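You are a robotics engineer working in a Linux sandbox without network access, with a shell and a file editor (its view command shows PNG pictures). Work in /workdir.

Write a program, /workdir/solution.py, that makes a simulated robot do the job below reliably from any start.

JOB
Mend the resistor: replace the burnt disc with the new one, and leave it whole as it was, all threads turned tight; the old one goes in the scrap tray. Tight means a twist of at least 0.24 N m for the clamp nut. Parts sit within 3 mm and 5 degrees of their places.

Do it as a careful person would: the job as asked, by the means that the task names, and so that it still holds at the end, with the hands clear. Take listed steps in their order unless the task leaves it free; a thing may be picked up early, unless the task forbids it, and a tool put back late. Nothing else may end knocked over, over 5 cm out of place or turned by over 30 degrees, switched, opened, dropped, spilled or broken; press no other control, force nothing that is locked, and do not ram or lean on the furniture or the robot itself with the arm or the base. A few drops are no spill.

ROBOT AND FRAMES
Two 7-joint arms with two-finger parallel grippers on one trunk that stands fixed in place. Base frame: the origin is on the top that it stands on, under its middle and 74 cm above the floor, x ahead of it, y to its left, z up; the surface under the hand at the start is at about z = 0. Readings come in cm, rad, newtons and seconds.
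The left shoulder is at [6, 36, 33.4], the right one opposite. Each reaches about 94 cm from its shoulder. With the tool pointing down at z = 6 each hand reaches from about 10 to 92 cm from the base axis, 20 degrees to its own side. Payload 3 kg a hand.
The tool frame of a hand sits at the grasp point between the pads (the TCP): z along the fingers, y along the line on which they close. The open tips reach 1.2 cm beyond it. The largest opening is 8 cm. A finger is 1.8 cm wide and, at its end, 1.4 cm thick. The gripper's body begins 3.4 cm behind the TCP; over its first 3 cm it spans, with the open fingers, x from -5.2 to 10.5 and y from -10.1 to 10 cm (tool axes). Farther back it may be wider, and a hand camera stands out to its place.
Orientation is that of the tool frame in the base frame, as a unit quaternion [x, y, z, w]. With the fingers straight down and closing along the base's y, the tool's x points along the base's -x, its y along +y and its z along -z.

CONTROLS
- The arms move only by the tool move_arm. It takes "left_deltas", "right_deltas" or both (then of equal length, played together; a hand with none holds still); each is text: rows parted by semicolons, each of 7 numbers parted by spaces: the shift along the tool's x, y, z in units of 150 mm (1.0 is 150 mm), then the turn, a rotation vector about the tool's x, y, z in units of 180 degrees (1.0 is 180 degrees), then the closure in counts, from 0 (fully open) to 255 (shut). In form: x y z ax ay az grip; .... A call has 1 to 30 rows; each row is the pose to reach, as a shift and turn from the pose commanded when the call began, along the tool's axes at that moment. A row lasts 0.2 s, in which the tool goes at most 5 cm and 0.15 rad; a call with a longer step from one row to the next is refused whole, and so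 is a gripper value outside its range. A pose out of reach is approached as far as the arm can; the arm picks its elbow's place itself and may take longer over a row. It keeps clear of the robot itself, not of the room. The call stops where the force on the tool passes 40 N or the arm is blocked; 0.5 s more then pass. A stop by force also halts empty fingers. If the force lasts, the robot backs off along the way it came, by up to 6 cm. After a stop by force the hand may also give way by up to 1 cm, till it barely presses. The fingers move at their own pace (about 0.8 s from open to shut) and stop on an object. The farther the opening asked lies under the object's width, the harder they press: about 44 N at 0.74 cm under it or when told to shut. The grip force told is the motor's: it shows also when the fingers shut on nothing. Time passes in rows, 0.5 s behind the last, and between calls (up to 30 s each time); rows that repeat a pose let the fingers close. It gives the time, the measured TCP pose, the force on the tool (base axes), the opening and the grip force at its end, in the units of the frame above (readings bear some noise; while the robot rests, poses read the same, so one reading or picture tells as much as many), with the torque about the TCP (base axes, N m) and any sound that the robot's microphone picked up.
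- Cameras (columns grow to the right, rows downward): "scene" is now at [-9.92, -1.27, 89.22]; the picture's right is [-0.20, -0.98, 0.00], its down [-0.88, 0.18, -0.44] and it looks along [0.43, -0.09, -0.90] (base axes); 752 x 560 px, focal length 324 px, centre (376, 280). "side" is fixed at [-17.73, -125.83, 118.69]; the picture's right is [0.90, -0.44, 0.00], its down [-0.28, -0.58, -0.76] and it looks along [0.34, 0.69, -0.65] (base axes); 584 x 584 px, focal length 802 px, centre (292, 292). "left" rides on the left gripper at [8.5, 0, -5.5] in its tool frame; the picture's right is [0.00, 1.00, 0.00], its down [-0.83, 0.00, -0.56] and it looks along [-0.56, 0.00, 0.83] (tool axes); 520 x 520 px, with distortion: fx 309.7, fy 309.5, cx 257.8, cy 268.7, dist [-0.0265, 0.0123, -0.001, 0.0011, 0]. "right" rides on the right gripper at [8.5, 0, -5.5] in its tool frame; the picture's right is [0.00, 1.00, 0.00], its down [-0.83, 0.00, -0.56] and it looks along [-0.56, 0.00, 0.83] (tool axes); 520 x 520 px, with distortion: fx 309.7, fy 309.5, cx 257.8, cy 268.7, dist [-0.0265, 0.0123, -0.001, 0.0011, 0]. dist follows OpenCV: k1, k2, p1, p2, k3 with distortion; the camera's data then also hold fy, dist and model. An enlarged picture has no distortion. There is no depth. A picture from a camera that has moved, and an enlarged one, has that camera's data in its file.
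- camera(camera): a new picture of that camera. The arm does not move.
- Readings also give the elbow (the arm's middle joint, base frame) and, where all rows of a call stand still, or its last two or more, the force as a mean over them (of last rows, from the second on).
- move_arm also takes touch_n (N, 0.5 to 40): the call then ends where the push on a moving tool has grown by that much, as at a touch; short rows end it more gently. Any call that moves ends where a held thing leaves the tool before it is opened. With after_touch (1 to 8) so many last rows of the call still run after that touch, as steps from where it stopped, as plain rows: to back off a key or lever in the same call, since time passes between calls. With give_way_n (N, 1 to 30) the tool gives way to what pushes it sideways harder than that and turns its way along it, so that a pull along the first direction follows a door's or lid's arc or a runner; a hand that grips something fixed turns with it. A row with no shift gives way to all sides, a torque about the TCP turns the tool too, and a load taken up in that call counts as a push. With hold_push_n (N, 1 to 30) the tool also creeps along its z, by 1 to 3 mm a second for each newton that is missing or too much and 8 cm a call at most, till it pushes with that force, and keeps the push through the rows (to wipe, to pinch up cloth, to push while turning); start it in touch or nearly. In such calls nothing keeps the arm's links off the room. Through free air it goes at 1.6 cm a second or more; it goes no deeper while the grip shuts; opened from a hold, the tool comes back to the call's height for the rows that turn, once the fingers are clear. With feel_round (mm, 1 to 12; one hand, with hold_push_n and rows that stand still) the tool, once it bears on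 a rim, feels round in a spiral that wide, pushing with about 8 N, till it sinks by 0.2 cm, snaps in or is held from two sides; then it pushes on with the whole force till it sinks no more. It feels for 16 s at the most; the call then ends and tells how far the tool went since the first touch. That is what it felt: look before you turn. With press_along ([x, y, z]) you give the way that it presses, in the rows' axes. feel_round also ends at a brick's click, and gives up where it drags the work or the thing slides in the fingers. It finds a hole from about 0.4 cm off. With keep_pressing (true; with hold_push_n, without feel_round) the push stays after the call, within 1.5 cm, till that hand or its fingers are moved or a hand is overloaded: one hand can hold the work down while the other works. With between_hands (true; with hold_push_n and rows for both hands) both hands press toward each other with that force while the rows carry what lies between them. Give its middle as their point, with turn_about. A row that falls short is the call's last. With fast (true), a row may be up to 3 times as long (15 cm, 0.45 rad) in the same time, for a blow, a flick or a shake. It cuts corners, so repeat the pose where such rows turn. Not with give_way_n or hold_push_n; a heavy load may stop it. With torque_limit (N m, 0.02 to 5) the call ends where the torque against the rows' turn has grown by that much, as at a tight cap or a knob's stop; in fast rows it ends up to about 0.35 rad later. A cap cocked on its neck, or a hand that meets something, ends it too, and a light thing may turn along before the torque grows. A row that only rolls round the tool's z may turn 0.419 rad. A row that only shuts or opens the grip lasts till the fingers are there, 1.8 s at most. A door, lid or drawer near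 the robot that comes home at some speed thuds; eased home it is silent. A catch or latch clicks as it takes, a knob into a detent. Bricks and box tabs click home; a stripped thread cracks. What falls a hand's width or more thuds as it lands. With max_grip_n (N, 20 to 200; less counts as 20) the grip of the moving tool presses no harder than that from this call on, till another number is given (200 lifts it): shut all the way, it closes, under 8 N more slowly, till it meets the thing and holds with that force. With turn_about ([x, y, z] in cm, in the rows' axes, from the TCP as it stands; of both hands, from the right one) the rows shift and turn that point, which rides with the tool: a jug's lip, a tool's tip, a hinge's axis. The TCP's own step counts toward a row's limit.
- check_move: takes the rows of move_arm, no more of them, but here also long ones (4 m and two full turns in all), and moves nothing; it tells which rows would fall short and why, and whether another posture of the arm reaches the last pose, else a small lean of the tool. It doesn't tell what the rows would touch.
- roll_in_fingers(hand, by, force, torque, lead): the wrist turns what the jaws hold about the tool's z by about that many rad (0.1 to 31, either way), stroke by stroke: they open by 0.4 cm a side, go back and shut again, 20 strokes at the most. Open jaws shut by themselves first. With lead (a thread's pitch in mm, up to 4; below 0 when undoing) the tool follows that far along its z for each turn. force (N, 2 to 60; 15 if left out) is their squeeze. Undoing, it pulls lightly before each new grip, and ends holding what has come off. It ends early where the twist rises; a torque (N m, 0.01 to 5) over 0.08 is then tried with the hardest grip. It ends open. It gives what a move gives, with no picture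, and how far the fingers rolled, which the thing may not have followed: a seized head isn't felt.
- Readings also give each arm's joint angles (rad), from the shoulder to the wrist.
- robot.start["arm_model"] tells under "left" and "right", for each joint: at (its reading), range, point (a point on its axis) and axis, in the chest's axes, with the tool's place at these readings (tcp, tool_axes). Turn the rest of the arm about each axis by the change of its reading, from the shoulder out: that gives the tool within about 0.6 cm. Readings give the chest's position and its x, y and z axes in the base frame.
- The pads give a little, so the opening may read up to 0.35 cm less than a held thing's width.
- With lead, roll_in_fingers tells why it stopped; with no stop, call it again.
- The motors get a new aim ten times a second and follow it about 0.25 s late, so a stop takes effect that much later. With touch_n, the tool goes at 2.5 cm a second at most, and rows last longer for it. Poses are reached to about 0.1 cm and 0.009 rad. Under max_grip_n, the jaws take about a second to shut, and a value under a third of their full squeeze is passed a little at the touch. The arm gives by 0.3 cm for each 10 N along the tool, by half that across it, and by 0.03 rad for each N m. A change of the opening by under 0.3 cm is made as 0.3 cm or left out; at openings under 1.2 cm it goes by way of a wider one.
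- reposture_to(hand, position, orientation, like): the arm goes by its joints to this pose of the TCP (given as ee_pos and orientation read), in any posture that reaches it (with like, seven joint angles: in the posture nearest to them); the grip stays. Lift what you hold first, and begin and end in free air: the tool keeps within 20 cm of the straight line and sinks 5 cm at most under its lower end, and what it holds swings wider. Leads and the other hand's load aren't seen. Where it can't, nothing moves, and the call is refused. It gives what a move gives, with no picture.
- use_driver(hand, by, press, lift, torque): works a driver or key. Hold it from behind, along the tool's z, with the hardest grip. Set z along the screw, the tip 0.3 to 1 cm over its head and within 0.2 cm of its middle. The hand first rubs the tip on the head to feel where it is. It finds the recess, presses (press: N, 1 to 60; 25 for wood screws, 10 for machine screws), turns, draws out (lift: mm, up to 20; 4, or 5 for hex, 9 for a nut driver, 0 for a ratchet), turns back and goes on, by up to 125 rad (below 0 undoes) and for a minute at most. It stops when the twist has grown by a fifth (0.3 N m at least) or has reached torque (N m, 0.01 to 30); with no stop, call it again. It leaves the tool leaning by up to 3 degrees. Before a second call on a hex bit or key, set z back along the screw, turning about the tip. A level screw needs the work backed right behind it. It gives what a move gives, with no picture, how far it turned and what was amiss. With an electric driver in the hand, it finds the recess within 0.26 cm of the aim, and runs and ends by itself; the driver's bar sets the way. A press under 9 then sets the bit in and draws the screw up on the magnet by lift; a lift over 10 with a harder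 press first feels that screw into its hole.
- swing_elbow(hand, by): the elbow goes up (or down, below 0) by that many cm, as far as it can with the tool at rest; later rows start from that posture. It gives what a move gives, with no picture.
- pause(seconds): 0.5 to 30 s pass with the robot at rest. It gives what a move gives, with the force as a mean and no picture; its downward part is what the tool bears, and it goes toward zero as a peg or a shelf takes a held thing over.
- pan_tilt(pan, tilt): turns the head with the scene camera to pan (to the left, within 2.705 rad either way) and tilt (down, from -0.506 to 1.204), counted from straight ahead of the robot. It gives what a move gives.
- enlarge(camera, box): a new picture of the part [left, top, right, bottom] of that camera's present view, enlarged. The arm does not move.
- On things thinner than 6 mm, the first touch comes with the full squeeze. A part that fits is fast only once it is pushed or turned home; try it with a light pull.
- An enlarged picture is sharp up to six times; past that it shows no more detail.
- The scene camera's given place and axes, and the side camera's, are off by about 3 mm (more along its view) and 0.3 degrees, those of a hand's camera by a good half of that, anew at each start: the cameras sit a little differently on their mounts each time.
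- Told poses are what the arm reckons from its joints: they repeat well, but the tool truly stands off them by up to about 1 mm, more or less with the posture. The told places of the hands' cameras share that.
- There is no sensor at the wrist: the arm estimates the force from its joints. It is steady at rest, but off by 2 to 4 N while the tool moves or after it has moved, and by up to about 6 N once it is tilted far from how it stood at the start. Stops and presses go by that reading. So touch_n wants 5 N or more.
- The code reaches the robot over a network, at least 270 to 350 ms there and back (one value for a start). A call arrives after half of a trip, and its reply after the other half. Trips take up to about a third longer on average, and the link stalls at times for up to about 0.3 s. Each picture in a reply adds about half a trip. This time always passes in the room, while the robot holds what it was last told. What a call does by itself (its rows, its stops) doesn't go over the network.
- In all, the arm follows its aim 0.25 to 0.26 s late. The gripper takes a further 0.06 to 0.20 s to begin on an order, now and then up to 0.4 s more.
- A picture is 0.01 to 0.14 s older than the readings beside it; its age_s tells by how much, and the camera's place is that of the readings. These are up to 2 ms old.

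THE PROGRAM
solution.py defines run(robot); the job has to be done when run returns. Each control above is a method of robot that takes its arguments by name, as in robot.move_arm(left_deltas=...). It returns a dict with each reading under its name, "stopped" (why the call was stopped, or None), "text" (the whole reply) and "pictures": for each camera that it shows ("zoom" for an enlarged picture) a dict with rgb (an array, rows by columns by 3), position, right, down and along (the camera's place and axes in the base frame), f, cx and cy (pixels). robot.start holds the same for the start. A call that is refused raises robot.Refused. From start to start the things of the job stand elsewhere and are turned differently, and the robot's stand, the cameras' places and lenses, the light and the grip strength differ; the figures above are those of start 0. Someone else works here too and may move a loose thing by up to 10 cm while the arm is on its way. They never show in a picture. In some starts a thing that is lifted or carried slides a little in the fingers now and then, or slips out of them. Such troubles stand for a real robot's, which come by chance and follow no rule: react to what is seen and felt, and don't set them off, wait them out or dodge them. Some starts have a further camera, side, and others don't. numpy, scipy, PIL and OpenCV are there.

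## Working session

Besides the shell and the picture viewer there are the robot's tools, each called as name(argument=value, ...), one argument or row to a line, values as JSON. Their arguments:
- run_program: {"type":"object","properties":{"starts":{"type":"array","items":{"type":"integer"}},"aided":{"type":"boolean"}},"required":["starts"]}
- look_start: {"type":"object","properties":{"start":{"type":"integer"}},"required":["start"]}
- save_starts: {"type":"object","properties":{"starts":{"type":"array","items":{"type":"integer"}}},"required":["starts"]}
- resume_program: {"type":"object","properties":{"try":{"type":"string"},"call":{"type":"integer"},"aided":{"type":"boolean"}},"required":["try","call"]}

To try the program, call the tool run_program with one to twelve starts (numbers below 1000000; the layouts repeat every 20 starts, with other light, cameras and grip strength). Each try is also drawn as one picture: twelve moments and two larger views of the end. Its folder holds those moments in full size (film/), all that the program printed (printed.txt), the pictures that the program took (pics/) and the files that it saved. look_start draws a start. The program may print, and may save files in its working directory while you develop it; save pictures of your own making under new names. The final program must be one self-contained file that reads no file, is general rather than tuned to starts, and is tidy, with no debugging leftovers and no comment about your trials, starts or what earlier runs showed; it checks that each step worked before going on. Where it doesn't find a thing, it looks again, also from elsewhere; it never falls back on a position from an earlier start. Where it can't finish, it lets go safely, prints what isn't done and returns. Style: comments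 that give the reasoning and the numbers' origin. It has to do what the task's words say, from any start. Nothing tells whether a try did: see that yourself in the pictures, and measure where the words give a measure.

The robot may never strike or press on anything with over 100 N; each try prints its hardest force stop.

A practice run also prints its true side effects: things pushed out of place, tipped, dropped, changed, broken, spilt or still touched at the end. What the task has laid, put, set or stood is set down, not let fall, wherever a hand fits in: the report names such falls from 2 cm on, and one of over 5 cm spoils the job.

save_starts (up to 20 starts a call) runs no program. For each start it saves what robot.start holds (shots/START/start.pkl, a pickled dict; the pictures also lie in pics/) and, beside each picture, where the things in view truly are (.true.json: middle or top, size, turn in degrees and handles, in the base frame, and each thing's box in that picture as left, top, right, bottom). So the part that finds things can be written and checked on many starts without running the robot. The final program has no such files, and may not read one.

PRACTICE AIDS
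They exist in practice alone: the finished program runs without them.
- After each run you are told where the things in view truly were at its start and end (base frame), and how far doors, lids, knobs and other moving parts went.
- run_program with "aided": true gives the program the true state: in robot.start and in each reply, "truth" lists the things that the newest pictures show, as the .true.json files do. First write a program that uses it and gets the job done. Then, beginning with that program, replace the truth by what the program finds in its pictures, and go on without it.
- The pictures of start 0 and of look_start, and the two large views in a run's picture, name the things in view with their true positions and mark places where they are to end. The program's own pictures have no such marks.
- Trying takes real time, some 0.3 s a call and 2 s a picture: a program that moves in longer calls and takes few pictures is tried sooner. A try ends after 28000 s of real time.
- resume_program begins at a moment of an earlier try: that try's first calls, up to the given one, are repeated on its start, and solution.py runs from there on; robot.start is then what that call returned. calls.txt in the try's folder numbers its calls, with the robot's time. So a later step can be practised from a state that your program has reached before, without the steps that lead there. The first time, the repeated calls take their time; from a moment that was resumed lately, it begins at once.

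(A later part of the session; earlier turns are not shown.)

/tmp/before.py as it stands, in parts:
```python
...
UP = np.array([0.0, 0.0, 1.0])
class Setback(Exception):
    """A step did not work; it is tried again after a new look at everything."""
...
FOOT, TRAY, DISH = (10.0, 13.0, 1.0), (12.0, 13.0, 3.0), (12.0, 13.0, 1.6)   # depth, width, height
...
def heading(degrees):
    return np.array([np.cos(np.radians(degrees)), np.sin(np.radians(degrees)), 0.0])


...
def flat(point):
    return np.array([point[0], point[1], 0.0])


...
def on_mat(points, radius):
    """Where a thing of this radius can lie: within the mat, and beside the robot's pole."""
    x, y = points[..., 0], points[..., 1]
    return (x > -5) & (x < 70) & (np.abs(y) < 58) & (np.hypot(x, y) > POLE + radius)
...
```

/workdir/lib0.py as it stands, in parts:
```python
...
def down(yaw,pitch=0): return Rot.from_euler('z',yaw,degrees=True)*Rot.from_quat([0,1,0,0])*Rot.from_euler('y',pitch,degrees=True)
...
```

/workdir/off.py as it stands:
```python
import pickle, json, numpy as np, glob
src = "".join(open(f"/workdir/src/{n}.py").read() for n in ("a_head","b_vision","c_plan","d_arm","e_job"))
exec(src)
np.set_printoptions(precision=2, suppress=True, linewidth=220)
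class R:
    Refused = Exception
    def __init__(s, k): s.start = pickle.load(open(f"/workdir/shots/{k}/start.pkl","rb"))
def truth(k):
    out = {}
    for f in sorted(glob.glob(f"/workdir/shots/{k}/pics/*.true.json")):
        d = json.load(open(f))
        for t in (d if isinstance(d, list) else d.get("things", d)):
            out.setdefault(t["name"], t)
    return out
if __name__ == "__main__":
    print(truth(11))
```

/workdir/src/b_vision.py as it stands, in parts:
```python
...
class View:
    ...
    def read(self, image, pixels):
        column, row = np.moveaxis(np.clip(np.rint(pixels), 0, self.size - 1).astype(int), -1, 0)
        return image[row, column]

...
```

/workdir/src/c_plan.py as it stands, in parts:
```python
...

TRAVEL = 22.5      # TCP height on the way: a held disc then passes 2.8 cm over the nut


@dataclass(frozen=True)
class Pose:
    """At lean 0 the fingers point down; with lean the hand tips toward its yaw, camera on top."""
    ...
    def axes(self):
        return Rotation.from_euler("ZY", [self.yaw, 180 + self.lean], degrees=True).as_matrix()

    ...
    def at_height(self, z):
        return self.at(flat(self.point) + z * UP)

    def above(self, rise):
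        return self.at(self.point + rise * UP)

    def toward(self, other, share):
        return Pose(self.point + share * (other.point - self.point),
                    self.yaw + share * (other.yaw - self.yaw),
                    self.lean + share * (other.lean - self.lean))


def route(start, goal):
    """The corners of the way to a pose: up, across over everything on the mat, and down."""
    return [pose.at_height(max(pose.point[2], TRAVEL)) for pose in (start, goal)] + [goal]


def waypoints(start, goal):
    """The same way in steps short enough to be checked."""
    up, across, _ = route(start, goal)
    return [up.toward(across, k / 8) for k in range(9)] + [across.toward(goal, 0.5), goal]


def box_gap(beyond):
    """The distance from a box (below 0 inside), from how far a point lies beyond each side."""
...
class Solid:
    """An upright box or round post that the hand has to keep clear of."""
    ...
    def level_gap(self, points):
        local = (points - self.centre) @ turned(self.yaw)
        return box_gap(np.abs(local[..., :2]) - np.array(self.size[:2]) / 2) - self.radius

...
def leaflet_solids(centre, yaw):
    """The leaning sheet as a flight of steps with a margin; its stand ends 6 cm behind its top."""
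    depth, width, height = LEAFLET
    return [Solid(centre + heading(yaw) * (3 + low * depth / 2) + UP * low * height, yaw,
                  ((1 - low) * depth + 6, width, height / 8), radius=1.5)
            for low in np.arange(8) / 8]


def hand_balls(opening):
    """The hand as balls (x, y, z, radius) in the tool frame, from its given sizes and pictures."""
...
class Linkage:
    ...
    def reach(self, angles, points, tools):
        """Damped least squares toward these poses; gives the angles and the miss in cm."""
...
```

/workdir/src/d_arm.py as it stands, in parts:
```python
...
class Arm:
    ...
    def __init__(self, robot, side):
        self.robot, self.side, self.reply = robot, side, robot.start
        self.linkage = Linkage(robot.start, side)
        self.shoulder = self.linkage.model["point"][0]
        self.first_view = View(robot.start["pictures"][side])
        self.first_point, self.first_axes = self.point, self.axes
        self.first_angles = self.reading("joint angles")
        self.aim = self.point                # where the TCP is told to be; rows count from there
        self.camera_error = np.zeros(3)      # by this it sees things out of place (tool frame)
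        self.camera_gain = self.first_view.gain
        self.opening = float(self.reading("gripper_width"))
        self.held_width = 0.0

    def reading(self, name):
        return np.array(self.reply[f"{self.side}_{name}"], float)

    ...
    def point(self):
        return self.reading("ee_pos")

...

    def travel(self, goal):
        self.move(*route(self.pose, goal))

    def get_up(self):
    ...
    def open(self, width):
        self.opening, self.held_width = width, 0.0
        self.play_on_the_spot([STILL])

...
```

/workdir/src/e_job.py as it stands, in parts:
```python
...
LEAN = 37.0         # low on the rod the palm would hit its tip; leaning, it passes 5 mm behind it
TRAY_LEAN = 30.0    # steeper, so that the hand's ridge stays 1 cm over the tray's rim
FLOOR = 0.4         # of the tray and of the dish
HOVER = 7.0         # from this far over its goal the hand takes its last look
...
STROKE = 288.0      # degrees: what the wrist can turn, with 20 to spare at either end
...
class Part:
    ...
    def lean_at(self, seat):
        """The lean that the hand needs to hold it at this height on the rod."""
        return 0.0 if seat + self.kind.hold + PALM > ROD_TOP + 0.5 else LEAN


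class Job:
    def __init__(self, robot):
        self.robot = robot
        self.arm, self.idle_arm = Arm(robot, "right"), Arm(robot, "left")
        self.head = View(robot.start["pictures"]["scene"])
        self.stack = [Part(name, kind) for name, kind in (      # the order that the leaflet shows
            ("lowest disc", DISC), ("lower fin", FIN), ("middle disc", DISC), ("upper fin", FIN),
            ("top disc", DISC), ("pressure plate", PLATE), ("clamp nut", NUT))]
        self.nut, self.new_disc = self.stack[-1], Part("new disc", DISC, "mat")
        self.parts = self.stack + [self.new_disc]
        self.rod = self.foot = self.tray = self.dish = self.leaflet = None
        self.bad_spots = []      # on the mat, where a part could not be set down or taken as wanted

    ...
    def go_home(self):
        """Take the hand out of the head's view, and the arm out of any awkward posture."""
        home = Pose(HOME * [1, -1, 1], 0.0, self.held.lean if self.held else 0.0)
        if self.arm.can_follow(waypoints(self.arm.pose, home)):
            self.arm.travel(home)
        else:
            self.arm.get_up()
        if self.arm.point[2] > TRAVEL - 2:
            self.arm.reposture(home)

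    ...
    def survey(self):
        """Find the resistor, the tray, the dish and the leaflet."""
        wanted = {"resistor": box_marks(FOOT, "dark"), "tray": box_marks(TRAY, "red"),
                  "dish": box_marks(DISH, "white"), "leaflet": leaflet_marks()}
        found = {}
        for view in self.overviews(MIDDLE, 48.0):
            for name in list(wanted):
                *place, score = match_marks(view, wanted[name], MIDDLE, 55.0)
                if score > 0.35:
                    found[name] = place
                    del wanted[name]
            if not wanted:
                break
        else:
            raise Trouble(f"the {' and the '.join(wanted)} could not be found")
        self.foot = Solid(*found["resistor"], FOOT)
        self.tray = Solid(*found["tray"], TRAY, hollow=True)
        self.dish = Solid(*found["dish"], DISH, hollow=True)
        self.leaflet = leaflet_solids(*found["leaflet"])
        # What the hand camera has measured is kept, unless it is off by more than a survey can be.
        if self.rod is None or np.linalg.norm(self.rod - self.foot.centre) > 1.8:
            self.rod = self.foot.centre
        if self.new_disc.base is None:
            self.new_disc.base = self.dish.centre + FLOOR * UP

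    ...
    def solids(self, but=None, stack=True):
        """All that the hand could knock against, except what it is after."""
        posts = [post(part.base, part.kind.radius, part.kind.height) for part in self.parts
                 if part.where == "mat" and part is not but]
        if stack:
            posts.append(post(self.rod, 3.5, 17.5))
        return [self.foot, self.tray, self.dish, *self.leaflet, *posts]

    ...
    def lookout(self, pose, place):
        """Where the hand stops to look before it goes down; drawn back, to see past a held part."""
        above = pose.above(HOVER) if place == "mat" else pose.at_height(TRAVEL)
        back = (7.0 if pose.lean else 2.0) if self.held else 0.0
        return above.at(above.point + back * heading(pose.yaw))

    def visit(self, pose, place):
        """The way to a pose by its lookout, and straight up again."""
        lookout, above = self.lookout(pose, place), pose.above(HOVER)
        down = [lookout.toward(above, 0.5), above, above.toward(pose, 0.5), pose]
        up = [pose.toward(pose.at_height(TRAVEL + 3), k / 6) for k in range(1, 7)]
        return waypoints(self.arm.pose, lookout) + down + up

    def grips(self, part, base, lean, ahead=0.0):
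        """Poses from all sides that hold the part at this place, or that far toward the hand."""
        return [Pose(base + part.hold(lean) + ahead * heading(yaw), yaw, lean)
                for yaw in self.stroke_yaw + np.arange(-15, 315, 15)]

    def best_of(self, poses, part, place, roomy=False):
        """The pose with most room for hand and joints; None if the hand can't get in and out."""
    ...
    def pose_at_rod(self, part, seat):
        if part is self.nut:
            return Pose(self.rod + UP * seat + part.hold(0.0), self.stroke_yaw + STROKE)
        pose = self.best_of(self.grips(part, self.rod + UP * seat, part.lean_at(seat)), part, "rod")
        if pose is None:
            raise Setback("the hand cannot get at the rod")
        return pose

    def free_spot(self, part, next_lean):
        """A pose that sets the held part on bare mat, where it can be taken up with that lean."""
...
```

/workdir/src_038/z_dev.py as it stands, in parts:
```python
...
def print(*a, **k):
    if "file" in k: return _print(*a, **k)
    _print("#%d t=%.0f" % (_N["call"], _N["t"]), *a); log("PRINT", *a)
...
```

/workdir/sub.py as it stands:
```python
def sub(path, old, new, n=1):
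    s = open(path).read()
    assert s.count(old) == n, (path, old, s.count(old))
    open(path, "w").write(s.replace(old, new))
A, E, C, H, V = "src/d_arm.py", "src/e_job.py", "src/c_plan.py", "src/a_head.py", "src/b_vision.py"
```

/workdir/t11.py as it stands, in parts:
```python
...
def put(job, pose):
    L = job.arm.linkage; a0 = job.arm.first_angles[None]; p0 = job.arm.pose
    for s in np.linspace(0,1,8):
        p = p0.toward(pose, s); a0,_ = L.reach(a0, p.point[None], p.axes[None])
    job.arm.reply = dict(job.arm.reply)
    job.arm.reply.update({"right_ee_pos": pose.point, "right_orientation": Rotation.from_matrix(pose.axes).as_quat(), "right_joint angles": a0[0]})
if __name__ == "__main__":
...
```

```bash
cd /workdir && sed -n '112,142p' runs/039_start103/calls.txt | tr '\n' ';'; echo; sed -n '108,135p' runs/039_start108/calls.txt | tr '\n' ';'; echo; sed -n '186,245p' runs/039_start105/calls.txt | tr '\n' ';'; cat pk.py
```

```text
112 199.3 s enlarge;113 200.7 s move_arm;114 202.6 s move_arm;115 204.8 s move_arm;116 206.2 s move_arm;117 207.4 s move_arm;118 207.7 s enlarge;119 208.4 s check_move;120 211.4 s move_arm;121 211.7 s enlarge;122 212.9 s move_arm;123 217.9 s move_arm;124 219.8 s move_arm;125 223.5 s move_arm;126 223.9 s check_move;127 224.4 s check_move;128 224.7 s check_move;129 225.1 s check_move;130 230.5 s move_arm;131 234.6 s move_arm;132 234.9 s check_move;133 240.3 s move_arm;134 244.2 s reposture_to;135 244.5 s enlarge;136 246.3 s check_move;137 251.0 s move_arm;138 251.2 s enlarge;139 252.8 s move_arm;140 255.1 s move_arm;141 257.4 s move_arm;142 258.6 s move_arm;
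108 194.9 s move_arm;109 197.4 s check_move;110 200.3 s move_arm;111 200.7 s enlarge;112 202.4 s move_arm;113 204.2 s move_arm;114 206.5 s move_arm;115 207.9 s move_arm;116 209.2 s move_arm;117 209.6 s enlarge;118 210.3 s check_move;119 213.2 s move_arm;120 213.6 s enlarge;121 214.9 s move_arm;122 219.9 s move_arm;123 220.9 s move_arm;124 221.3 s check_move;125 226.4 s move_arm;126 228.1 s reposture_to;127 228.4 s enlarge;128 230.3 s check_move;129 234.6 s move_arm;130 235.0 s enlarge;131 236.3 s move_arm;132 241.5 s move_arm;133 243.4 s move_arm;134 247.2 s move_arm;135 249.0 s check_move;
186 338.1 s move_arm;187 338.5 s enlarge;188 339.8 s move_arm;189 343.5 s move_arm;190 345.3 s move_arm;191 345.8 s check_move;192 347.4 s move_arm;193 349.0 s move_arm;194 349.4 s check_move;195 354.1 s move_arm;196 355.3 s reposture_to;197 355.6 s enlarge;198 357.4 s check_move;199 358.9 s move_arm;200 359.9 s reposture_to;201 360.3 s enlarge;202 361.3 s check_move;203 366.7 s move_arm;204 368.4 s move_arm;205 368.8 s enlarge;206 370.1 s move_arm;207 373.6 s move_arm;208 375.6 s move_arm;209 376.1 s check_move;210 378.8 s move_arm;211 379.1 s enlarge;212 379.8 s enlarge;213 381.6 s move_arm;214 382.7 s move_arm;215 386.4 s move_arm;216 392.0 s move_arm;217 393.3 s move_arm;218 400.7 s move_arm;219 402.0 s move_arm;220 407.4 s move_arm;221 408.7 s move_arm;222 415.4 s move_arm;223 420.1 s move_arm;224 420.5 s check_move;225 426.0 s move_arm;226 427.7 s reposture_to;227 428.1 s enlarge;228 429.9 s check_move;229 433.9 s move_arm;230 434.3 s enlarge;231 434.9 s enlarge;232 436.5 s move_arm;233 437.5 s move_arm;234 439.6 s move_arm;235 461.3 s move_arm;236 462.3 s move_arm;237 463.6 s move_arm;238 465.1 s move_arm;239 466.6 s move_arm;240 467.0 s enlarge;241 467.7 s check_move;242 470.6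 s move_arm;243 470.9 s enlarge;244 472.2 s move_arm;245 475.9 s move_arm;import sys,pickle,numpy as np
from PIL import Image
out,size,cols=sys.argv[1],int(sys.argv[2]),int(sys.argv[3]); fs=sys.argv[4:]
ims=[Image.fromarray(np.asarray(pickle.load(open(f,'rb'))['pic']['rgb'],np.uint8)) for f in fs]
ims=[im.resize((size,int(size*im.height/im.width))) for im in ims]
rows=(len(ims)+cols-1)//cols
M=Image.new('RGB',(size*cols,size*rows))
for i,im in enumerate(ims): M.paste(im,(size*(i%cols),size*(i//cols)))
M.save(out)
```

View /workdir/runs/039_start103/film.png

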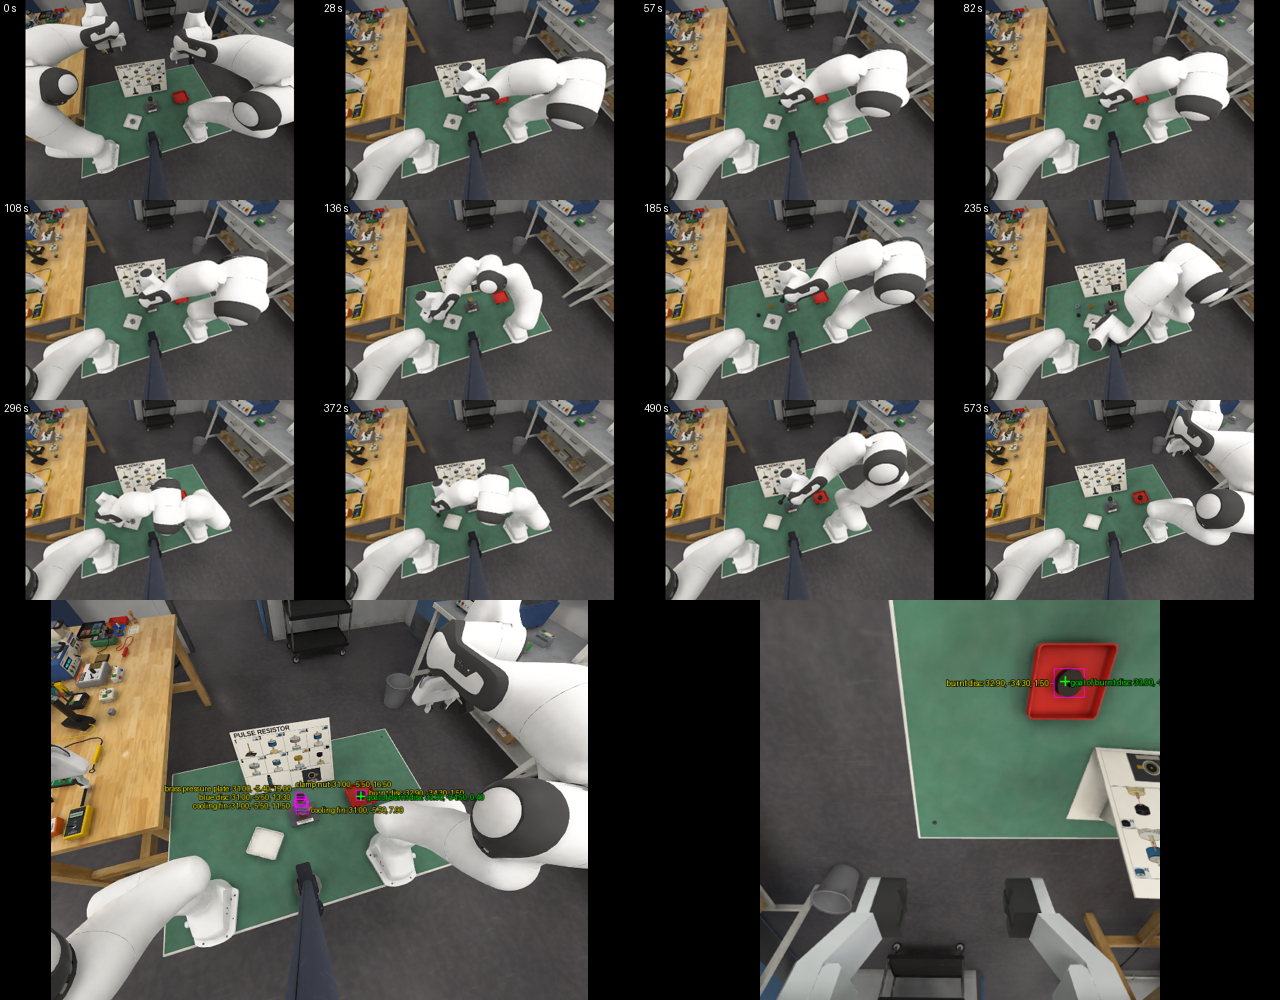

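```bash
cd /workdir && cp -r src src_039 && cat > t_seq.py <<'E'
# plan-level rehearsal of the whole job with survey noise and pushes
import sys, time, os
import pickle, json, glob, numpy as np
D=os.environ.get("SRC","src")
exec("".join(open(f"/workdir/{D}/{n}.py").read() for n in ("a_head","b_vision","c_plan","d_arm","e_job")))
from off import R, truth
np.set_printoptions(precision=1, suppress=True, linewidth=220)
PUSHES=int(os.environ.get("PUSH",0))
def build(k,rng):
    r=R(k); job=Job(r); T=truth(k); n=lambda s: np.r_[rng.normal(0,s,2),0]
    t=T["leaflet"]; job.rod=np.array([*T["clamp nut"]["centre"][:2],0.]); job.foot=Solid(job.rod+n(.5),0,FOOT)
    job.tray=Solid(job.rod+[2,-29,0]+n(.5),0,TRAY,hollow=True)
    nd=np.array([*T["new disc"]["centre"][:2],0.]); job.dish=Solid(nd+n(.5),T["new disc"]["yaw"],DISH,hollow=True)
    job.leaflet=leaflet_solids(np.array([*t["centre"][:2],0.])+n(.7), t["yaw"]+90+rng.normal(0,2)); job.new_disc.base=nd+FLOOR*UP
    arm=job.arm; arm.hurdles=job.leaflet[-1:]; arm.reply=dict(arm.reply)
    def trace(poses):
        ang=arm.reading("joint angles")[None]; worst=0
        for q in poses:
            for _ in range(2): ang,miss=arm.linkage.reach(ang,q.point[None],q.axes[None])
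            worst=max(worst,miss[0])
        return ang[0],worst
    def can_follow(poses):
        balls=hand_balls(6.8)
        for p in poses:
            c=p.point+balls[:,:3]@p.axes.T
            if not all(((np.hypot(c[:,0]-x,c[:,1]-y)-balls[:,3])[c[:,2]<h]>rr).all() for x,y,rr,h in ((0,0,4,90),(6,36,11,40),(6,-36,9,40))): return False
        return trace(poses)[1]<1.0
    def move(*goals,**kw):
        poses=[]; last=arm.pose
        for g in goals: poses+=[last.toward(g,s) for s in (.34,.67,1)]; last=g
        arm.reply["right_joint angles"]=trace(poses)[0]; arm.reply["right_ee_pos"]=last.point; arm.reply["right_orientation"]=Rotation.from_matrix(last.axes).as_quat(); arm.aim=last.point
        return True
    arm.can_follow,arm.move=can_follow,move
    def reposture(goal):
        arm.reply["right_joint angles"]=arm.first_angles; arm.reply["right_ee_pos"]=arm.first_point; arm.reply["right_orientation"]=Rotation.from_matrix(arm.first_axes).as_quat(); move(goal)
    arm.reposture=reposture
    return job
def play(k,seed):
    rng=np.random.default_rng(1000*seed+k); job=build(k,rng); arm=job.arm; out=[]
    job.go_home(); arm.travel(Pose(job.rod+UP*TRAVEL,job.stroke_yaw+STROKE))
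    def park(part,lean=None):
        pose=job.free_spot(part,part.lean if lean is None else lean); arm.travel(job.lookout(pose,"mat")); arm.move(pose.above(HOVER)); part.where,part.base="mat",flat(pose.point); out.append(str(part.base[:2]))
    def lift(part):
        pose=job.pose_at_rod(part,job.top-part.kind.height); arm.travel(pose.at_height(TRAVEL)); job.stack.pop(); part.where,part.lean="hand",pose.lean
    off=[]
    for _ in range(4):
        part=job.stack[-1]; lift(part); park(part); off.append(part)
    b=job.stack[-1]; lift(b); middle=job.tray.centre+FLOOR*UP
    pose=job.best_of([p for a in (-1.5,0,1.5) for p in job.grips(b,middle+.3*UP,TRAY_LEAN,a)]+job.grips(b,middle,LEAN,2.7),b,"tray")
    if pose is None: raise Setback("tray")
    arm.travel(job.lookout(pose,"tray")); b.where="tray"
    pushed=rng.integers(5) if PUSHES else -1
    for i,part in enumerate([job.new_disc]+off[::-1]):
        if i==pushed and i>0:
            for _ in range(60):
                p=part.base+rng.uniform(6,10)*heading(rng.uniform(0,360))
                if min(s.level_gap(p) for s in job.solids(but=part) if s.centre[2]<1)>part.kind.radius+.5 and on_mat(p,part.kind.radius): part.base=p; break
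            out.append("push %s>%s"%(part.name,p[:2])); job.go_home()
        elif rng.random()<0.3: job.go_home(); out.append("home")
        want=part.lean_at(job.top)
        for again in range(4):
            for lean in (want,LEAN-want,LEAN/2):
                if pose:=job.best_of(job.grips(part,part.base,lean),part,"mat"): break
                job.bad_spots.append(part.base)
            else: raise Setback("cannot get at %s %s %s"%(part.name,part.base[:2],out))
            arm.travel(job.lookout(pose,"mat")); arm.move(pose); part.where,part.lean="hand",lean
            if lean==want: break
            out.append("regrip"); park(part,want)
        else: raise Setback("regrip loop")
        pose=job.pose_at_rod(part,job.top); arm.travel(job.lookout(pose,"rod")); arm.move(pose.at_height(TRAVEL)); job.stack.append(part); part.where="rod"
    return out
if __name__=="__main__":
    for seed in range(int(sys.argv[2]),int(sys.argv[3])):
        for k in eval(sys.argv[1]):
            t=time.process_time()
            try: res=" ".join(play(k,seed))
            except Setback as e: res="FAIL %s"%e
            print(k,seed,"%.0fs"%(time.process_time()-t),res,flush=True)
E
export OMP_NUM_THREADS=1 OPENBLAS_NUM_THREADS=1; (SRC=src_039 python3 t_seq.py "range(0,20,2)" 0 2 > /tmp/a.txt 2>&1 &) ; SRC=src_039 timeout 560 python3 t_seq.py "range(1,20,2)" 0 2 > /tmp/b.txt 2>&1; sleep 5; cat /tmp/a.txt /tmp/b.txt | sort -n
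```

```text
0 0 8s [19.   3.5] [25.   9.5] [34.  12.5] [ 37.  -20.5] home home
0 1 9s [19.   3.5] [25.   9.5] [34.  12.5] [19.  15.5] home home
1 0 41s [19.  -4.5] [28.  19.5] [34.   4.5] [ 46.  -40.5] home
1 1 32s [31.   4.5] [31.  16.5] [19.  -7.5] [37.  10.5] home home home
2 0 37s [20.   6.5] [26.  12.5] [35.  21.5] [47.  24.5] home
2 1 39s [23.   6.5] [29.  15.5] [35.  21.5] [47.  21.5]
3 0 9s [31.  21.5] [37.  12.5] [40.  24.5] [19.  -5.5] home
3 1 11s [34.  12.5] [34.  21.5] [43.  24.5] [19.  -5.5] home home
4 0 8s [19.   2.5] [22.  11.5] [37.  17.5] [19.  -9.5]
4 1 9s [19.   2.5] [22.  11.5] [ 40.  -12.5] [19.  -9.5] home home
5 0 9s [19.   2.5] [22.  11.5] [31.  17.5] [19.  -9.5] home
5 1 9s [19.   2.5] [22.  11.5] [34.  17.5] [19.  -9.5] home
6 0 8s [19.   4.5] [28.  19.5] [19.  13.5] [22.  -7.5] home
6 1 8s [19.   4.5] [22.  13.5] [28.  19.5] [22.  -7.5] home
7 0 8s [32.  26.5] [38.  20.5] [41.  29.5] [35.  11.5] home home
7 1 7s [32.  26.5] [38.  20.5] [41.  29.5] [35.  11.5] home
8 0 13s [35.  -7.5] [35.  31.5] [38.  19.5] [ 41.  -25.5] home home home home
8 1 12s [35.  -7.5] [35.  31.5] [38.  19.5] [ 44.  -25.5] home home
9 0 10s [35.  29.5] [44.  26.5] [41.  17.5] [53.  26.5] home home
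9 1 10s FAIL cannot get at upper fin [56.  20.5] ['[38.  29.5]', '[44.  23.5]', '[50.  29.5]', '[56.  20.5]', 'home']
10 0 8s [19.   2.5] [22.  11.5] [31.  17.5] [ 37.  -15.5]
10 1 8s [19.   2.5] [22.  11.5] [31.  17.5] [ 40.  -12.5] home home
11 0 7s [19.   3.5] [31.  12.5] [37.  18.5] [43.  24.5] home
11 1 8s [22.   6.5] [31.  12.5] [37.  21.5] [19.  -5.5] home
12 0 9s [19.   3.5] [25.   9.5] [19.  15.5] [43.   3.5] home home home
12 1 8s [22.   6.5] [22.  15.5] [46.  24.5] [19.  -5.5] home
13 0 10s [26.  22.5] [35.  22.5] [17.  13.5] [38.  13.5] home home
13 1 12s [32.  25.5] [17.  16.5] [23.  22.5] [38.  16.5] home
14 0 10s [19.   2.5] [22.  11.5] [ 40.  -12.5] [19.  -9.5] home
14 1 11s [19.   2.5] [34.  29.5] [ 40.  -12.5] [19.  -9.5]
15 0 8s [19.   2.5] [22.  11.5] [28.  17.5] [ 37.  -15.5] home
15 1 9s [19.   2.5] [22.  11.5] [28.  17.5] [ 37.  -15.5] home home
16 0 10s [22.   6.5] [19.  15.5] [40.  12.5] [19.  -5.5] home
16 1 12s [19.   3.5] [22.  12.5] [40.  12.5] [46.  24.5] home
17 0 7s [19.   3.5] [28.   9.5] [40.  24.5] [37.   9.5] home home
17 1 7s [22.   3.5] [28.   9.5] [19.  12.5] [40.  24.5] home
18 0 9s [19.   2.5] [22.  11.5] [31.  17.5] [19.  -9.5] home
18 1 7s [19.   2.5] [22.  11.5] [28.  17.5] [37.  14.5] home
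19 0 18s [33.  22.5] [36.  -7.5] [ 48.  -25.5] [ 27.  -10.5]
19 1 15s [30.  22.5] [36.  -7.5] [36.  28.5] [ 27.  -10.5] home home
```

```bash
cd /workdir && python3 - <<'E'
from sub import *
sub(C,'''TRAVEL = 22.5      # TCP height on the way: a held disc then passes 2.8 cm over the nut
''','''TRAVEL = 22.5      # TCP height on the way: a held disc then passes 2.8 cm over the nut
OVERPASS = 32.0    # the same for the leaflet's top
''')
sub(C,'''def route(start, goal):
    """The corners of the way to a pose: up, across over everything on the mat, and down."""
    return [pose.at_height(max(pose.point[2], TRAVEL)) for pose in (start, goal)] + [goal]


def waypoints(start, goal):
    """The same way in steps short enough to be checked."""
    up, across, _ = route(start, goal)
    return [up.toward(across, k / 8) for k in range(9)] + [across.toward(goal, 0.5), goal]


''','')
sub(A,'''        self.held_width = 0.0

    def reading''','''        self.held_width = 0.0
        self.hurdles = []                    # solids as high as the leaflet

    def reading''')
sub(A,'''    def travel(self, goal):
        self.move(*route(self.pose, goal))
''','''    def way_to(self, goal):
        """Up, across over everything on the mat, and down; in steps short enough to be checked."""
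        up, across = (pose.at_height(max(pose.point[2], TRAVEL)) for pose in (self.pose, goal))
        way = [up.toward(across, k / 8) for k in range(9)]
        for hurdle in self.hurdles:
            # The hand's body reaches 11 cm to the side, so it is up before it comes that near.
            gaps = hurdle.level_gap(np.array([pose.point for pose in way]))
            heights = np.interp(gaps, (12, 18), (OVERPASS, TRAVEL))
            way = [pose.at_height(max(pose.point[2], z)) for pose, z in zip(way, heights)]
        return way + [way[-1].toward(goal, 0.5), goal]

    def travel(self, goal):
        self.move(*self.way_to(goal))
''')
sub(E,"waypoints(self.arm.pose, home)","self.arm.way_to(home)")
sub(E,"waypoints(self.arm.pose, lookout)","self.arm.way_to(lookout)")
sub(E,'''        self.leaflet = leaflet_solids(*found["leaflet"])
''','''        self.leaflet = leaflet_solids(*found["leaflet"])
        self.arm.hurdles = self.leaflet[-1:]
''')
E
grep -n "route\|waypoints" src/[a-e]_*.py
export OMP_NUM_THREADS=1 OPENBLAS_NUM_THREADS=1; (python3 t_seq.py "range(0,20,2)" 0 3 > /tmp/a.txt 2>&1 &) ; timeout 560 python3 t_seq.py "range(1,20,2)" 0 3 > /tmp/b.txt 2>&1; sleep 5; cat /tmp/a.txt /tmp/b.txt | sort -n
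```

```text
0 0 12s [19.   3.5] [25.   9.5] [34.  12.5] [ 37.  -20.5] home home
0 1 11s [19.   3.5] [25.   9.5] [34.  12.5] [19.  15.5] home home
0 2 11s [22.   6.5] [31.  12.5] [22.  15.5] [19.  -5.5] home home home
1 0 46s [19.  -4.5] [28.  19.5] [34.   4.5] [ 46.  -40.5] home
1 1 36s [31.   4.5] [31.  16.5] [19.  -7.5] [37.  10.5] home home home
1 2 43s [28.  19.5] [19.  -7.5] [34.   4.5] [37.  13.5] home
2 0 42s [20.   6.5] [26.  12.5] [35.  21.5] [47.  24.5] home
2 1 41s [23.   6.5] [29.  15.5] [35.  21.5] [47.  21.5]
2 2 39s [23.   6.5] [35.  21.5] [29.  12.5] [44.  24.5] home home
3 0 12s [31.  21.5] [37.  12.5] [40.  24.5] [19.  -5.5] home
3 1 14s [34.  12.5] [34.  21.5] [43.  24.5] [19.  -5.5] home home
3 2 14s [34.  21.5] [37.  12.5] [43.  24.5] [19.  -5.5] home home home
4 0 12s [19.   2.5] [22.  11.5] [37.  17.5] [19.  -9.5]
4 1 12s [19.   2.5] [22.  11.5] [ 40.  -12.5] [19.  -9.5] home home
4 2 11s [19.   2.5] [22.  11.5] [ 40.  -12.5] [37.  14.5] home
5 0 12s [19.   2.5] [22.  11.5] [31.  17.5] [19.  -9.5] home
5 1 12s [19.   2.5] [22.  11.5] [34.  17.5] [19.  -9.5] home
5 2 10s [19.   2.5] [22.  11.5] [28.  17.5] [19.  -9.5]
6 0 12s [19.   4.5] [28.  19.5] [19.  13.5] [22.  -7.5] home
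6 1 11s [19.   4.5] [22.  13.5] [28.  19.5] [22.  -7.5] home
6 2 11s [19.   4.5] [28.  19.5] [19.  13.5] [22.  -7.5] home
7 0 12s [32.  26.5] [38.  20.5] [41.  29.5] [35.  11.5] home home
7 1 11s [32.  26.5] [38.  20.5] [41.  29.5] [35.  11.5] home
7 2 11s [32.  26.5] [38.  20.5] [41.  29.5] [35.  11.5] home home
8 0 16s [35.  -7.5] [35.  31.5] [38.  19.5] [ 41.  -25.5] home home home home
8 1 15s [35.  -7.5] [35.  31.5] [38.  19.5] [ 44.  -25.5] home home
8 2 12s [35.  -7.5] [38.  22.5] [35.  34.5] [38.   7.5] home
9 0 13s [35.  29.5] [44.  26.5] [41.  17.5] [53.  26.5] home home
9 1 16s [38.  29.5] [44.  23.5] [50.  29.5] [56.  20.5] home home home
9 2 11s [17.   8.5] [35.  29.5] [44.  26.5] [53.  20.5] home home
10 0 10s [19.   2.5] [22.  11.5] [31.  17.5] [ 37.  -15.5]
10 1 11s [19.   2.5] [22.  11.5] [31.  17.5] [ 40.  -12.5] home home
10 2 11s [19.   2.5] [22.  11.5] [31.  17.5] [ 37.  -15.5] home home home
11 0 10s [19.   3.5] [31.  12.5] [37.  18.5] [43.  24.5] home
11 1 11s [22.   6.5] [31.  12.5] [37.  21.5] [19.  -5.5] home
11 2 11s [22.   6.5] [31.  12.5] [37.  18.5] [19.  -5.5] home home
12 0 12s [19.   3.5] [25.   9.5] [19.  15.5] [43.   3.5] home home home
12 1 11s [22.   6.5] [22.  15.5] [46.  24.5] [19.  -5.5] home
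12 2 13s [22.   6.5] [22.  15.5] [46.  24.5] [19.  -5.5] home home
13 0 13s [26.  22.5] [35.  22.5] [17.  13.5] [38.  13.5] home home
13 1 14s [32.  25.5] [17.  16.5] [23.  22.5] [38.  16.5] home
13 2 16s [26.  22.5] [17.  16.5] [35.  22.5] [50.  31.5] home
14 0 13s [19.   2.5] [22.  11.5] [ 40.  -12.5] [19.  -9.5] home
14 1 13s [19.   2.5] [34.  29.5] [ 40.  -12.5] [19.  -9.5]
14 2 14s [19.   2.5] [34.  29.5] [ 40.  -12.5] [19.  -9.5] home home home
15 0 11s [19.   2.5] [22.  11.5] [28.  17.5] [ 37.  -15.5] home
15 1 11s [19.   2.5] [22.  11.5] [28.  17.5] [ 37.  -15.5] home home
15 2 10s [19.   2.5] [22.  11.5] [28.  17.5] [ 37.  -15.5] home
16 0 13s [22.   6.5] [19.  15.5] [40.  12.5] [19.  -5.5] home
16 1 14s [19.   3.5] [22.  12.5] [40.  12.5] [46.  24.5] home
16 2 13s [22.   6.5] [19.  15.5] [43.  24.5] [34.   9.5] home home
17 0 11s [19.   3.5] [28.   9.5] [40.  24.5] [37.   9.5] home home
17 1 10s [22.   3.5] [28.   9.5] [19.  12.5] [40.  24.5] home
17 2 10s [22.   3.5] [28.   9.5] [40.  24.5] [37.   9.5]
18 0 11s [19.   2.5] [22.  11.5] [31.  17.5] [19.  -9.5] home
18 1 10s [19.   2.5] [22.  11.5] [28.  17.5] [37.  14.5] home
18 2 11s [19.   2.5] [22.  11.5] [31.  17.5] [19.  -9.5]
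19 0 21s [33.  22.5] [36.  -7.5] [ 48.  -25.5] [ 27.  -10.5]
19 1 18s [30.  22.5] [36.  -7.5] [36.  28.5] [ 27.  -10.5] home home
19 2 18s [30.  22.5] [36.  -7.5] [36.  28.5] [27.  -7.5]
```

```bash
cd /workdir && export OMP_NUM_THREADS=1 OPENBLAS_NUM_THREADS=1 PUSH=1; (python3 t_seq.py "range(0,20,2)" 3 9 > /tmp/a.txt 2>&1 &) ; python3 t_seq.py "range(1,20,2)" 3 9 > /tmp/b.txt 2>&1; sleep 20; cat /tmp/a.txt /tmp/b.txt | sort -n > /tmp/c.txt; wc -l /tmp/c.txt; grep -c push /tmp/c.txt; grep -E "FAIL|regrip" /tmp/c.txt
```

```text
Still running in the background as job /tmp/bash_jobs.1000/8935fce8c6bb (pid 10565).
```

```bash
cat /tmp/bash_jobs.1000/8935fce8c6bb/stdout /tmp/bash_jobs.1000/8935fce8c6bb/stderr; cd /workdir; diff src/d_arm.py src_039/d_arm.py | head -40
```

```text
120 /tmp/c.txt
96
4 7 17s [19.   2.5] [22.  11.5] [37.  17.5] [19.  -9.5] home push top disc>[37.4 10.4] regrip [ 46.  -30.5] home
7 5 16s [32.  29.5] [38.  23.5] [44.  29.5] [35.  11.5] home push pressure plate>[43.8 21.4] regrip [38.  17.5] home
8 5 23s [35.  -7.5] [38.  22.5] [38.  31.5] [ 41.  -25.5] home home home push clamp nut>[35.  -0.1] regrip [35.  34.5]
8 8 27s [35.  -7.5] [38.  22.5] [35.  34.5] [ 44.  -25.5] push top disc>[43.3 37.1] regrip [ 47.  -25.5]
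9 5 11s FAIL cannot get at upper fin [62.3 26.3] ['[17.   8.5]', '[38.  29.5]', '[44.  23.5]', '[56.  29.5]', 'home', 'push upper fin>[62.3 26.3]']
10 4 12s [19.   2.5] [22.  11.5] [31.  17.5] [ 37.  -15.5] push top disc>[32.4  9.3] regrip [31.  17.5] home
13 4 16s FAIL cannot get at pressure plate [16.3 25.5] ['[26.  22.5]', '[17.  16.5]', '[35.  22.5]', '[50.  31.5]', 'home', 'push pressure plate>[16.3 25.5]']
13 5 19s [26.  22.5] [17.  16.5] [35.  22.5] [50.  31.5] home push pressure plate>[24.7 13.6] regrip [17.  16.5] home
13 6 24s [26.  22.5] [17.  16.5] [35.  22.5] [50.  28.5] home regrip [ 26.  -10.5] push pressure plate>[25.8 17.3] regrip [17.  16.5]
14 6 10s FAIL cannot get at top disc [38.5 -4.7] ['[19.   2.5]', '[22.  11.5]', '[ 40.  -12.5]', '[34.  14.5]', 'push top disc>[38.5 -4.7]']
18 3 13s [19.   2.5] [22.  11.5] [31.  17.5] [19.  -9.5] push top disc>[36.1 12.8] regrip [31.  17.5]
19 6 23s [30.  22.5] [36.  -7.5] [36.  16.5] [ 27.  -10.5] push top disc>[37.5  9.9] regrip [36.  28.5] home
19 8 18s FAIL cannot get at top disc [ 50.7 -20. ] ['[33.  22.5]', '[36.  -4.5]', '[ 48.  -25.5]', '[ 27.  -10.5]', 'home', 'push top disc>[ 50.7 -20. ]']
29d28
<         self.hurdles = []                    # solids as high as the leaflet
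114,124d112
<     def way_to(self, goal):
<         """Up, across over everything on the mat, and down; in steps short enough to be checked."""
<         up, across = (pose.at_height(max(pose.point[2], TRAVEL)) for pose in (self.pose, goal))
<         way = [up.toward(across, k / 8) for k in range(9)]
<         for hurdle in self.hurdles:
<             # The hand's body reaches 11 cm to the side, so it is up before it comes that near.
<             gaps = hurdle.level_gap(np.array([pose.point for pose in way]))
<             heights = np.interp(gaps, (12, 18), (OVERPASS, TRAVEL))
<             way = [pose.at_height(max(pose.point[2], z)) for pose, z in zip(way, heights)]
<         return way + [way[-1].toward(goal, 0.5), goal]
< 
126c114
<         self.move(*self.way_to(goal))
---
>         self.move(*route(self.pose, goal))
```

```bash
cd /workdir && cat > solution.py <<'E'
def run(robot):
    print(robot.start["text"][:1500])
    for t in robot.start.get("truth") or []:
        print(t["name"], t.get("centre"), t.get("yaw"), t.get("tilt"))
E
ls runs/039_start105/pics | grep -E "^(19|2[0-4])" | grep png | tr '\n' ' '; python3 - <<'E'
from PIL import Image
import glob
fs=[f for f in sorted(glob.glob('/workdir/runs/039_start105/pics/2[0-4]*_zoom.png'))][:8]
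print(fs)
M=Image.new('RGB',(1600,800))
for i,f in enumerate(fs): M.paste(Image.open(f).convert('RGB').resize((400,400)),(400*(i%4),400*(i//4)))
M.save('/tmp/m.png')
E
```

```text
194_zoom.png 200_zoom.png 204_zoom.png 210_zoom.png 211_zoom.png 219_zoom.png 222_zoom.png 233_zoom.png 237_zoom.png 242_zoom.png 248_zoom.png 249_zoom.png ['/workdir/runs/039_start105/pics/200_zoom.png', '/workdir/runs/039_start105/pics/204_zoom.png', '/workdir/runs/039_start105/pics/210_zoom.png', '/workdir/runs/039_start105/pics/211_zoom.png', '/workdir/runs/039_start105/pics/219_zoom.png', '/workdir/runs/039_start105/pics/222_zoom.png', '/workdir/runs/039_start105/pics/233_zoom.png', '/workdir/runs/039_start105/pics/237_zoom.png']
```

resume_program(
  try="039_start108",
  call=122,
  aided=true,
)

```text
start 108: the program ran to its end; ended at 220 s after 0 calls; force stops 0; side effects: none; picture: runs/040_start108/film.png
truly, at the start (base frame, cm): blue disc middle [26.0, 4.5, 6.1], turned -90.0 degrees; cooling fin middle [26.0, 4.5, 7.9], turned -90.0 degrees; new disc middle [25.9, 23.1, 1.5], turned 12.0 degrees; cooling fin middle [26.0, 4.5, 11.5], turned -90.0 degrees; blue disc middle [26.0, 4.5, 13.3], turned -90.0 degrees; brass pressure plate middle [26.0, 4.5, 15.0], turned -90.0 degrees; clamp nut middle [26.0, 4.5, 16.5], turned -90.0 degrees; burnt disc middle [26.0, 4.5, 9.7], turned -90.0 degrees; pulse scrap top [28.0, -24.5, 0.4], turned -90.0 degrees; leaflet middle [56.3, 3.8, 13.3], turned -93.0 degrees
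truly, at the end (base frame, cm): blue disc middle [26.0, 4.5, 6.1], turned -90.0 degrees; cooling fin middle [26.0, 4.5, 7.9], turned -90.0 degrees; new disc middle [25.9, 23.1, 1.5], turned 12.0 degrees; cooling fin middle [26.0, 4.5, 11.5], turned -90.0 degrees; blue disc middle [38.0, 25.5, 1.1], turned -74.0 degrees; brass pressure plate middle [35.0, -7.5, 0.6], turned -90.0 degrees; clamp nut middle [17.0, 10.6, 1.0], turned -83.0 degrees; burnt disc middle [26.0, 4.5, 9.7], turned -90.0 degrees; pulse scrap top [28.0, -24.5, 0.4], turned -90.0 degrees; resistor foot middle [26.0, 4.5, 8.5], turned -90.0 degrees; spares dish middle [25.9, 23.1, 0.8], turned -78.0 degrees; leaflet middle [56.3, 3.8, 13.3], turned -93.0 degrees; scrap tray middle [28.0, -24.5, 1.5], turned -90.0 degrees
t: 219.9
left_ee_pos: [36.03, 54.02, 44.04]
left_orientation: [0.0, 1.0, 0.0, 0.0]
left_force: [-0.2, 0.1, 0.5]
left_ft_torque: [-0.08, -0.13, 0.0]
left_gripper_width: 8.0
left_finger_force: 0.0
left_joint angles: [-0.223, -0.689, -0.241, 2.41, -0.154, 1.408, -0.384]
left_elbow: [-8.01, 34.8, 62.88]
right_ee_pos: [25.96, 4.44, 12.98]
right_orientation: [0.831, -0.454, 0.282, 0.155]
right_force: [2.3, 1.2, -1.7]
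right_ft_torque: [-0.18, -0.03, -0.22]
right_gripper_width: 6.84
right_finger_force: 0.0
right_joint angles: [0.531, 0.414, 0.773, 2.22, -0.778, 1.276, -0.319]
right_elbow: [18.69, -21.91, 60.01]
right joints allow a turn about the tool's z of: [2.443, -3.491]
chest position: [-0.0, -0.01, 33.39]
chest axes: [[1.0, 0.0, 0.0], [0.0, 1.0, 0.0], [0.0, 0.0, 1.0]]
head pan, tilt: [-0.049, 1.0]
stopped in row 3 (right hand): the force on the tool changed by as much as was asked; the commanded pose now lies on the row's line, as far along as the tool got
blue disc [26.0, 4.5, 6.1] -90.0 0
cooling fin [26.0, 4.5, 7.9] -90.0 0
new disc [25.9, 23.1, 1.5] 12.0 0
cooling fin [26.0, 4.5, 11.5] -90.0 0
blue disc [38.0, 25.5, 1.1] -74.0 0
brass pressure plate [35.0, -7.5, 0.6] -90.0 0
clamp nut [17.0, 10.6, 1.0] -83.0 0
burnt disc [26.0, 4.5, 9.7] -90.0 0
pulse scrap None -90.0 None
resistor foot [26.0, 4.5, 8.5] -90.0 0
spares dish [25.9, 23.1, 0.8] -78.0 0
leaflet [56.3, 3.8, 13.3] -93.0 0
scrap tray [28.0, -24.5, 1.5] -90.0 0
```

resume_program(
  try="039_start105",
  call=215,
  aided=true,
)

```text
start 105: the program ran to its end; ended at 387 s after 0 calls; force stops 0; side effects: pulse fin is still touched; picture: runs/041_start105/film.png
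truly, at the start (base frame, cm): blue disc middle [31.0, -0.5, 6.1], turned -90.0 degrees; cooling fin middle [31.0, -0.5, 7.9], turned -90.0 degrees; new disc middle [27.9, 29.7, 1.5], turned 11.0 degrees; cooling fin middle [31.0, -0.5, 11.5], turned -90.0 degrees; blue disc middle [31.0, -0.5, 13.3], turned -90.0 degrees; brass pressure plate middle [31.0, -0.5, 15.0], turned -90.0 degrees; clamp nut middle [31.0, -0.5, 16.5], turned -90.0 degrees; burnt disc middle [31.0, -0.5, 9.7], turned -90.0 degrees; pulse scrap top [33.0, -29.5, 0.4], turned -90.0 degrees; leaflet middle [57.2, -1.4, 13.3], turned -79.0 degrees; scrap tray middle [33.0, -29.5, 1.5], turned -90.0 degrees
truly, at the end (base frame, cm): blue disc middle [31.0, -0.5, 6.1], turned -90.0 degrees; cooling fin middle [31.0, -0.5, 7.9], turned -90.0 degrees; new disc middle [31.1, -0.5, 9.7], turned 11.0 degrees; cooling fin middle [31.1, -0.5, 11.5], turned 24.0 degrees; blue disc middle [28.0, 17.5, 1.1], turned -89.0 degrees; brass pressure plate middle [21.9, 11.6, 0.6], turned -73.0 degrees; clamp nut middle [19.0, 2.5, 1.0], turned -53.0 degrees; burnt disc middle [33.1, -29.6, 1.5], turned -150.0 degrees; pulse scrap top [33.0, -29.5, 0.4], turned -90.0 degrees; resistor foot middle [31.0, -0.5, 8.5], turned -90.0 degrees; leaflet middle [57.2, -1.4, 13.3], turned -79.0 degrees; scrap tray middle [33.0, -29.5, 1.5], turned -90.0 degrees; spares dish middle [27.9, 29.7, 0.8], turned -79.0 degrees
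t: 386.4
left_ee_pos: [35.96, 54.01, 44.0]
left_orientation: [0.0, 1.0, 0.0, 0.0]
left_force: [2.0, -0.8, -1.4]
left_ft_torque: [0.05, 0.19, 0.05]
left_gripper_width: 8.0
left_finger_force: 0.1
left_joint angles: [-0.19, -0.696, -0.265, 2.412, -0.171, 1.412, -0.368]
left_elbow: [-8.3, 35.39, 62.7]
right_ee_pos: [31.03, -0.49, 12.9]
right_orientation: [0.932, -0.174, 0.313, 0.058]
right_force: [-0.2, -1.6, 0.2]
right_ft_torque: [0.13, 0.43, -0.04]
right_gripper_width: 5.15
right_finger_force: 33.3
right_joint angles: [0.562, 0.133, 0.55, 2.553, -1.147, 0.799, -0.7]
right_elbow: [13.1, -26.39, 63.79]
right joints allow a turn about the tool's z of: [2.793, -2.967]
chest position: [0.01, -0.0, 33.41]
chest axes: [[1.0, 0.0, 0.0], [0.0, 1.0, 0.0], [0.0, 0.0, 1.0]]
head pan, tilt: [-0.087, 1.114]
stopped in row 2 (right hand): the force on the tool changed by as much as was asked; the commanded pose now lies on the row's line, as far along as the tool got
blue disc [31.0, -0.5, 6.1] -90.0 0
cooling fin [31.0, -0.5, 7.9] -90.0 0
new disc [31.1, -0.5, 9.7] 11.0 0
cooling fin [31.1, -0.5, 11.5] 24.0 0
blue disc [28.0, 17.5, 1.1] -89.0 0
brass pressure plate [21.9, 11.6, 0.6] -73.0 0
clamp nut [19.0, 2.5, 1.0] -53.0 0
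burnt disc [33.1, -29.6, 1.5] -150.0 0
pulse scrap None -90.0 None
resistor foot [31.0, -0.5, 8.5] -90.0 0
leaflet [57.2, -1.4, 13.3] -79.0 0
scrap tray [33.0, -29.5, 1.5] -90.0 0
spares dish [27.9, 29.7, 0.8] -79.0 0
```

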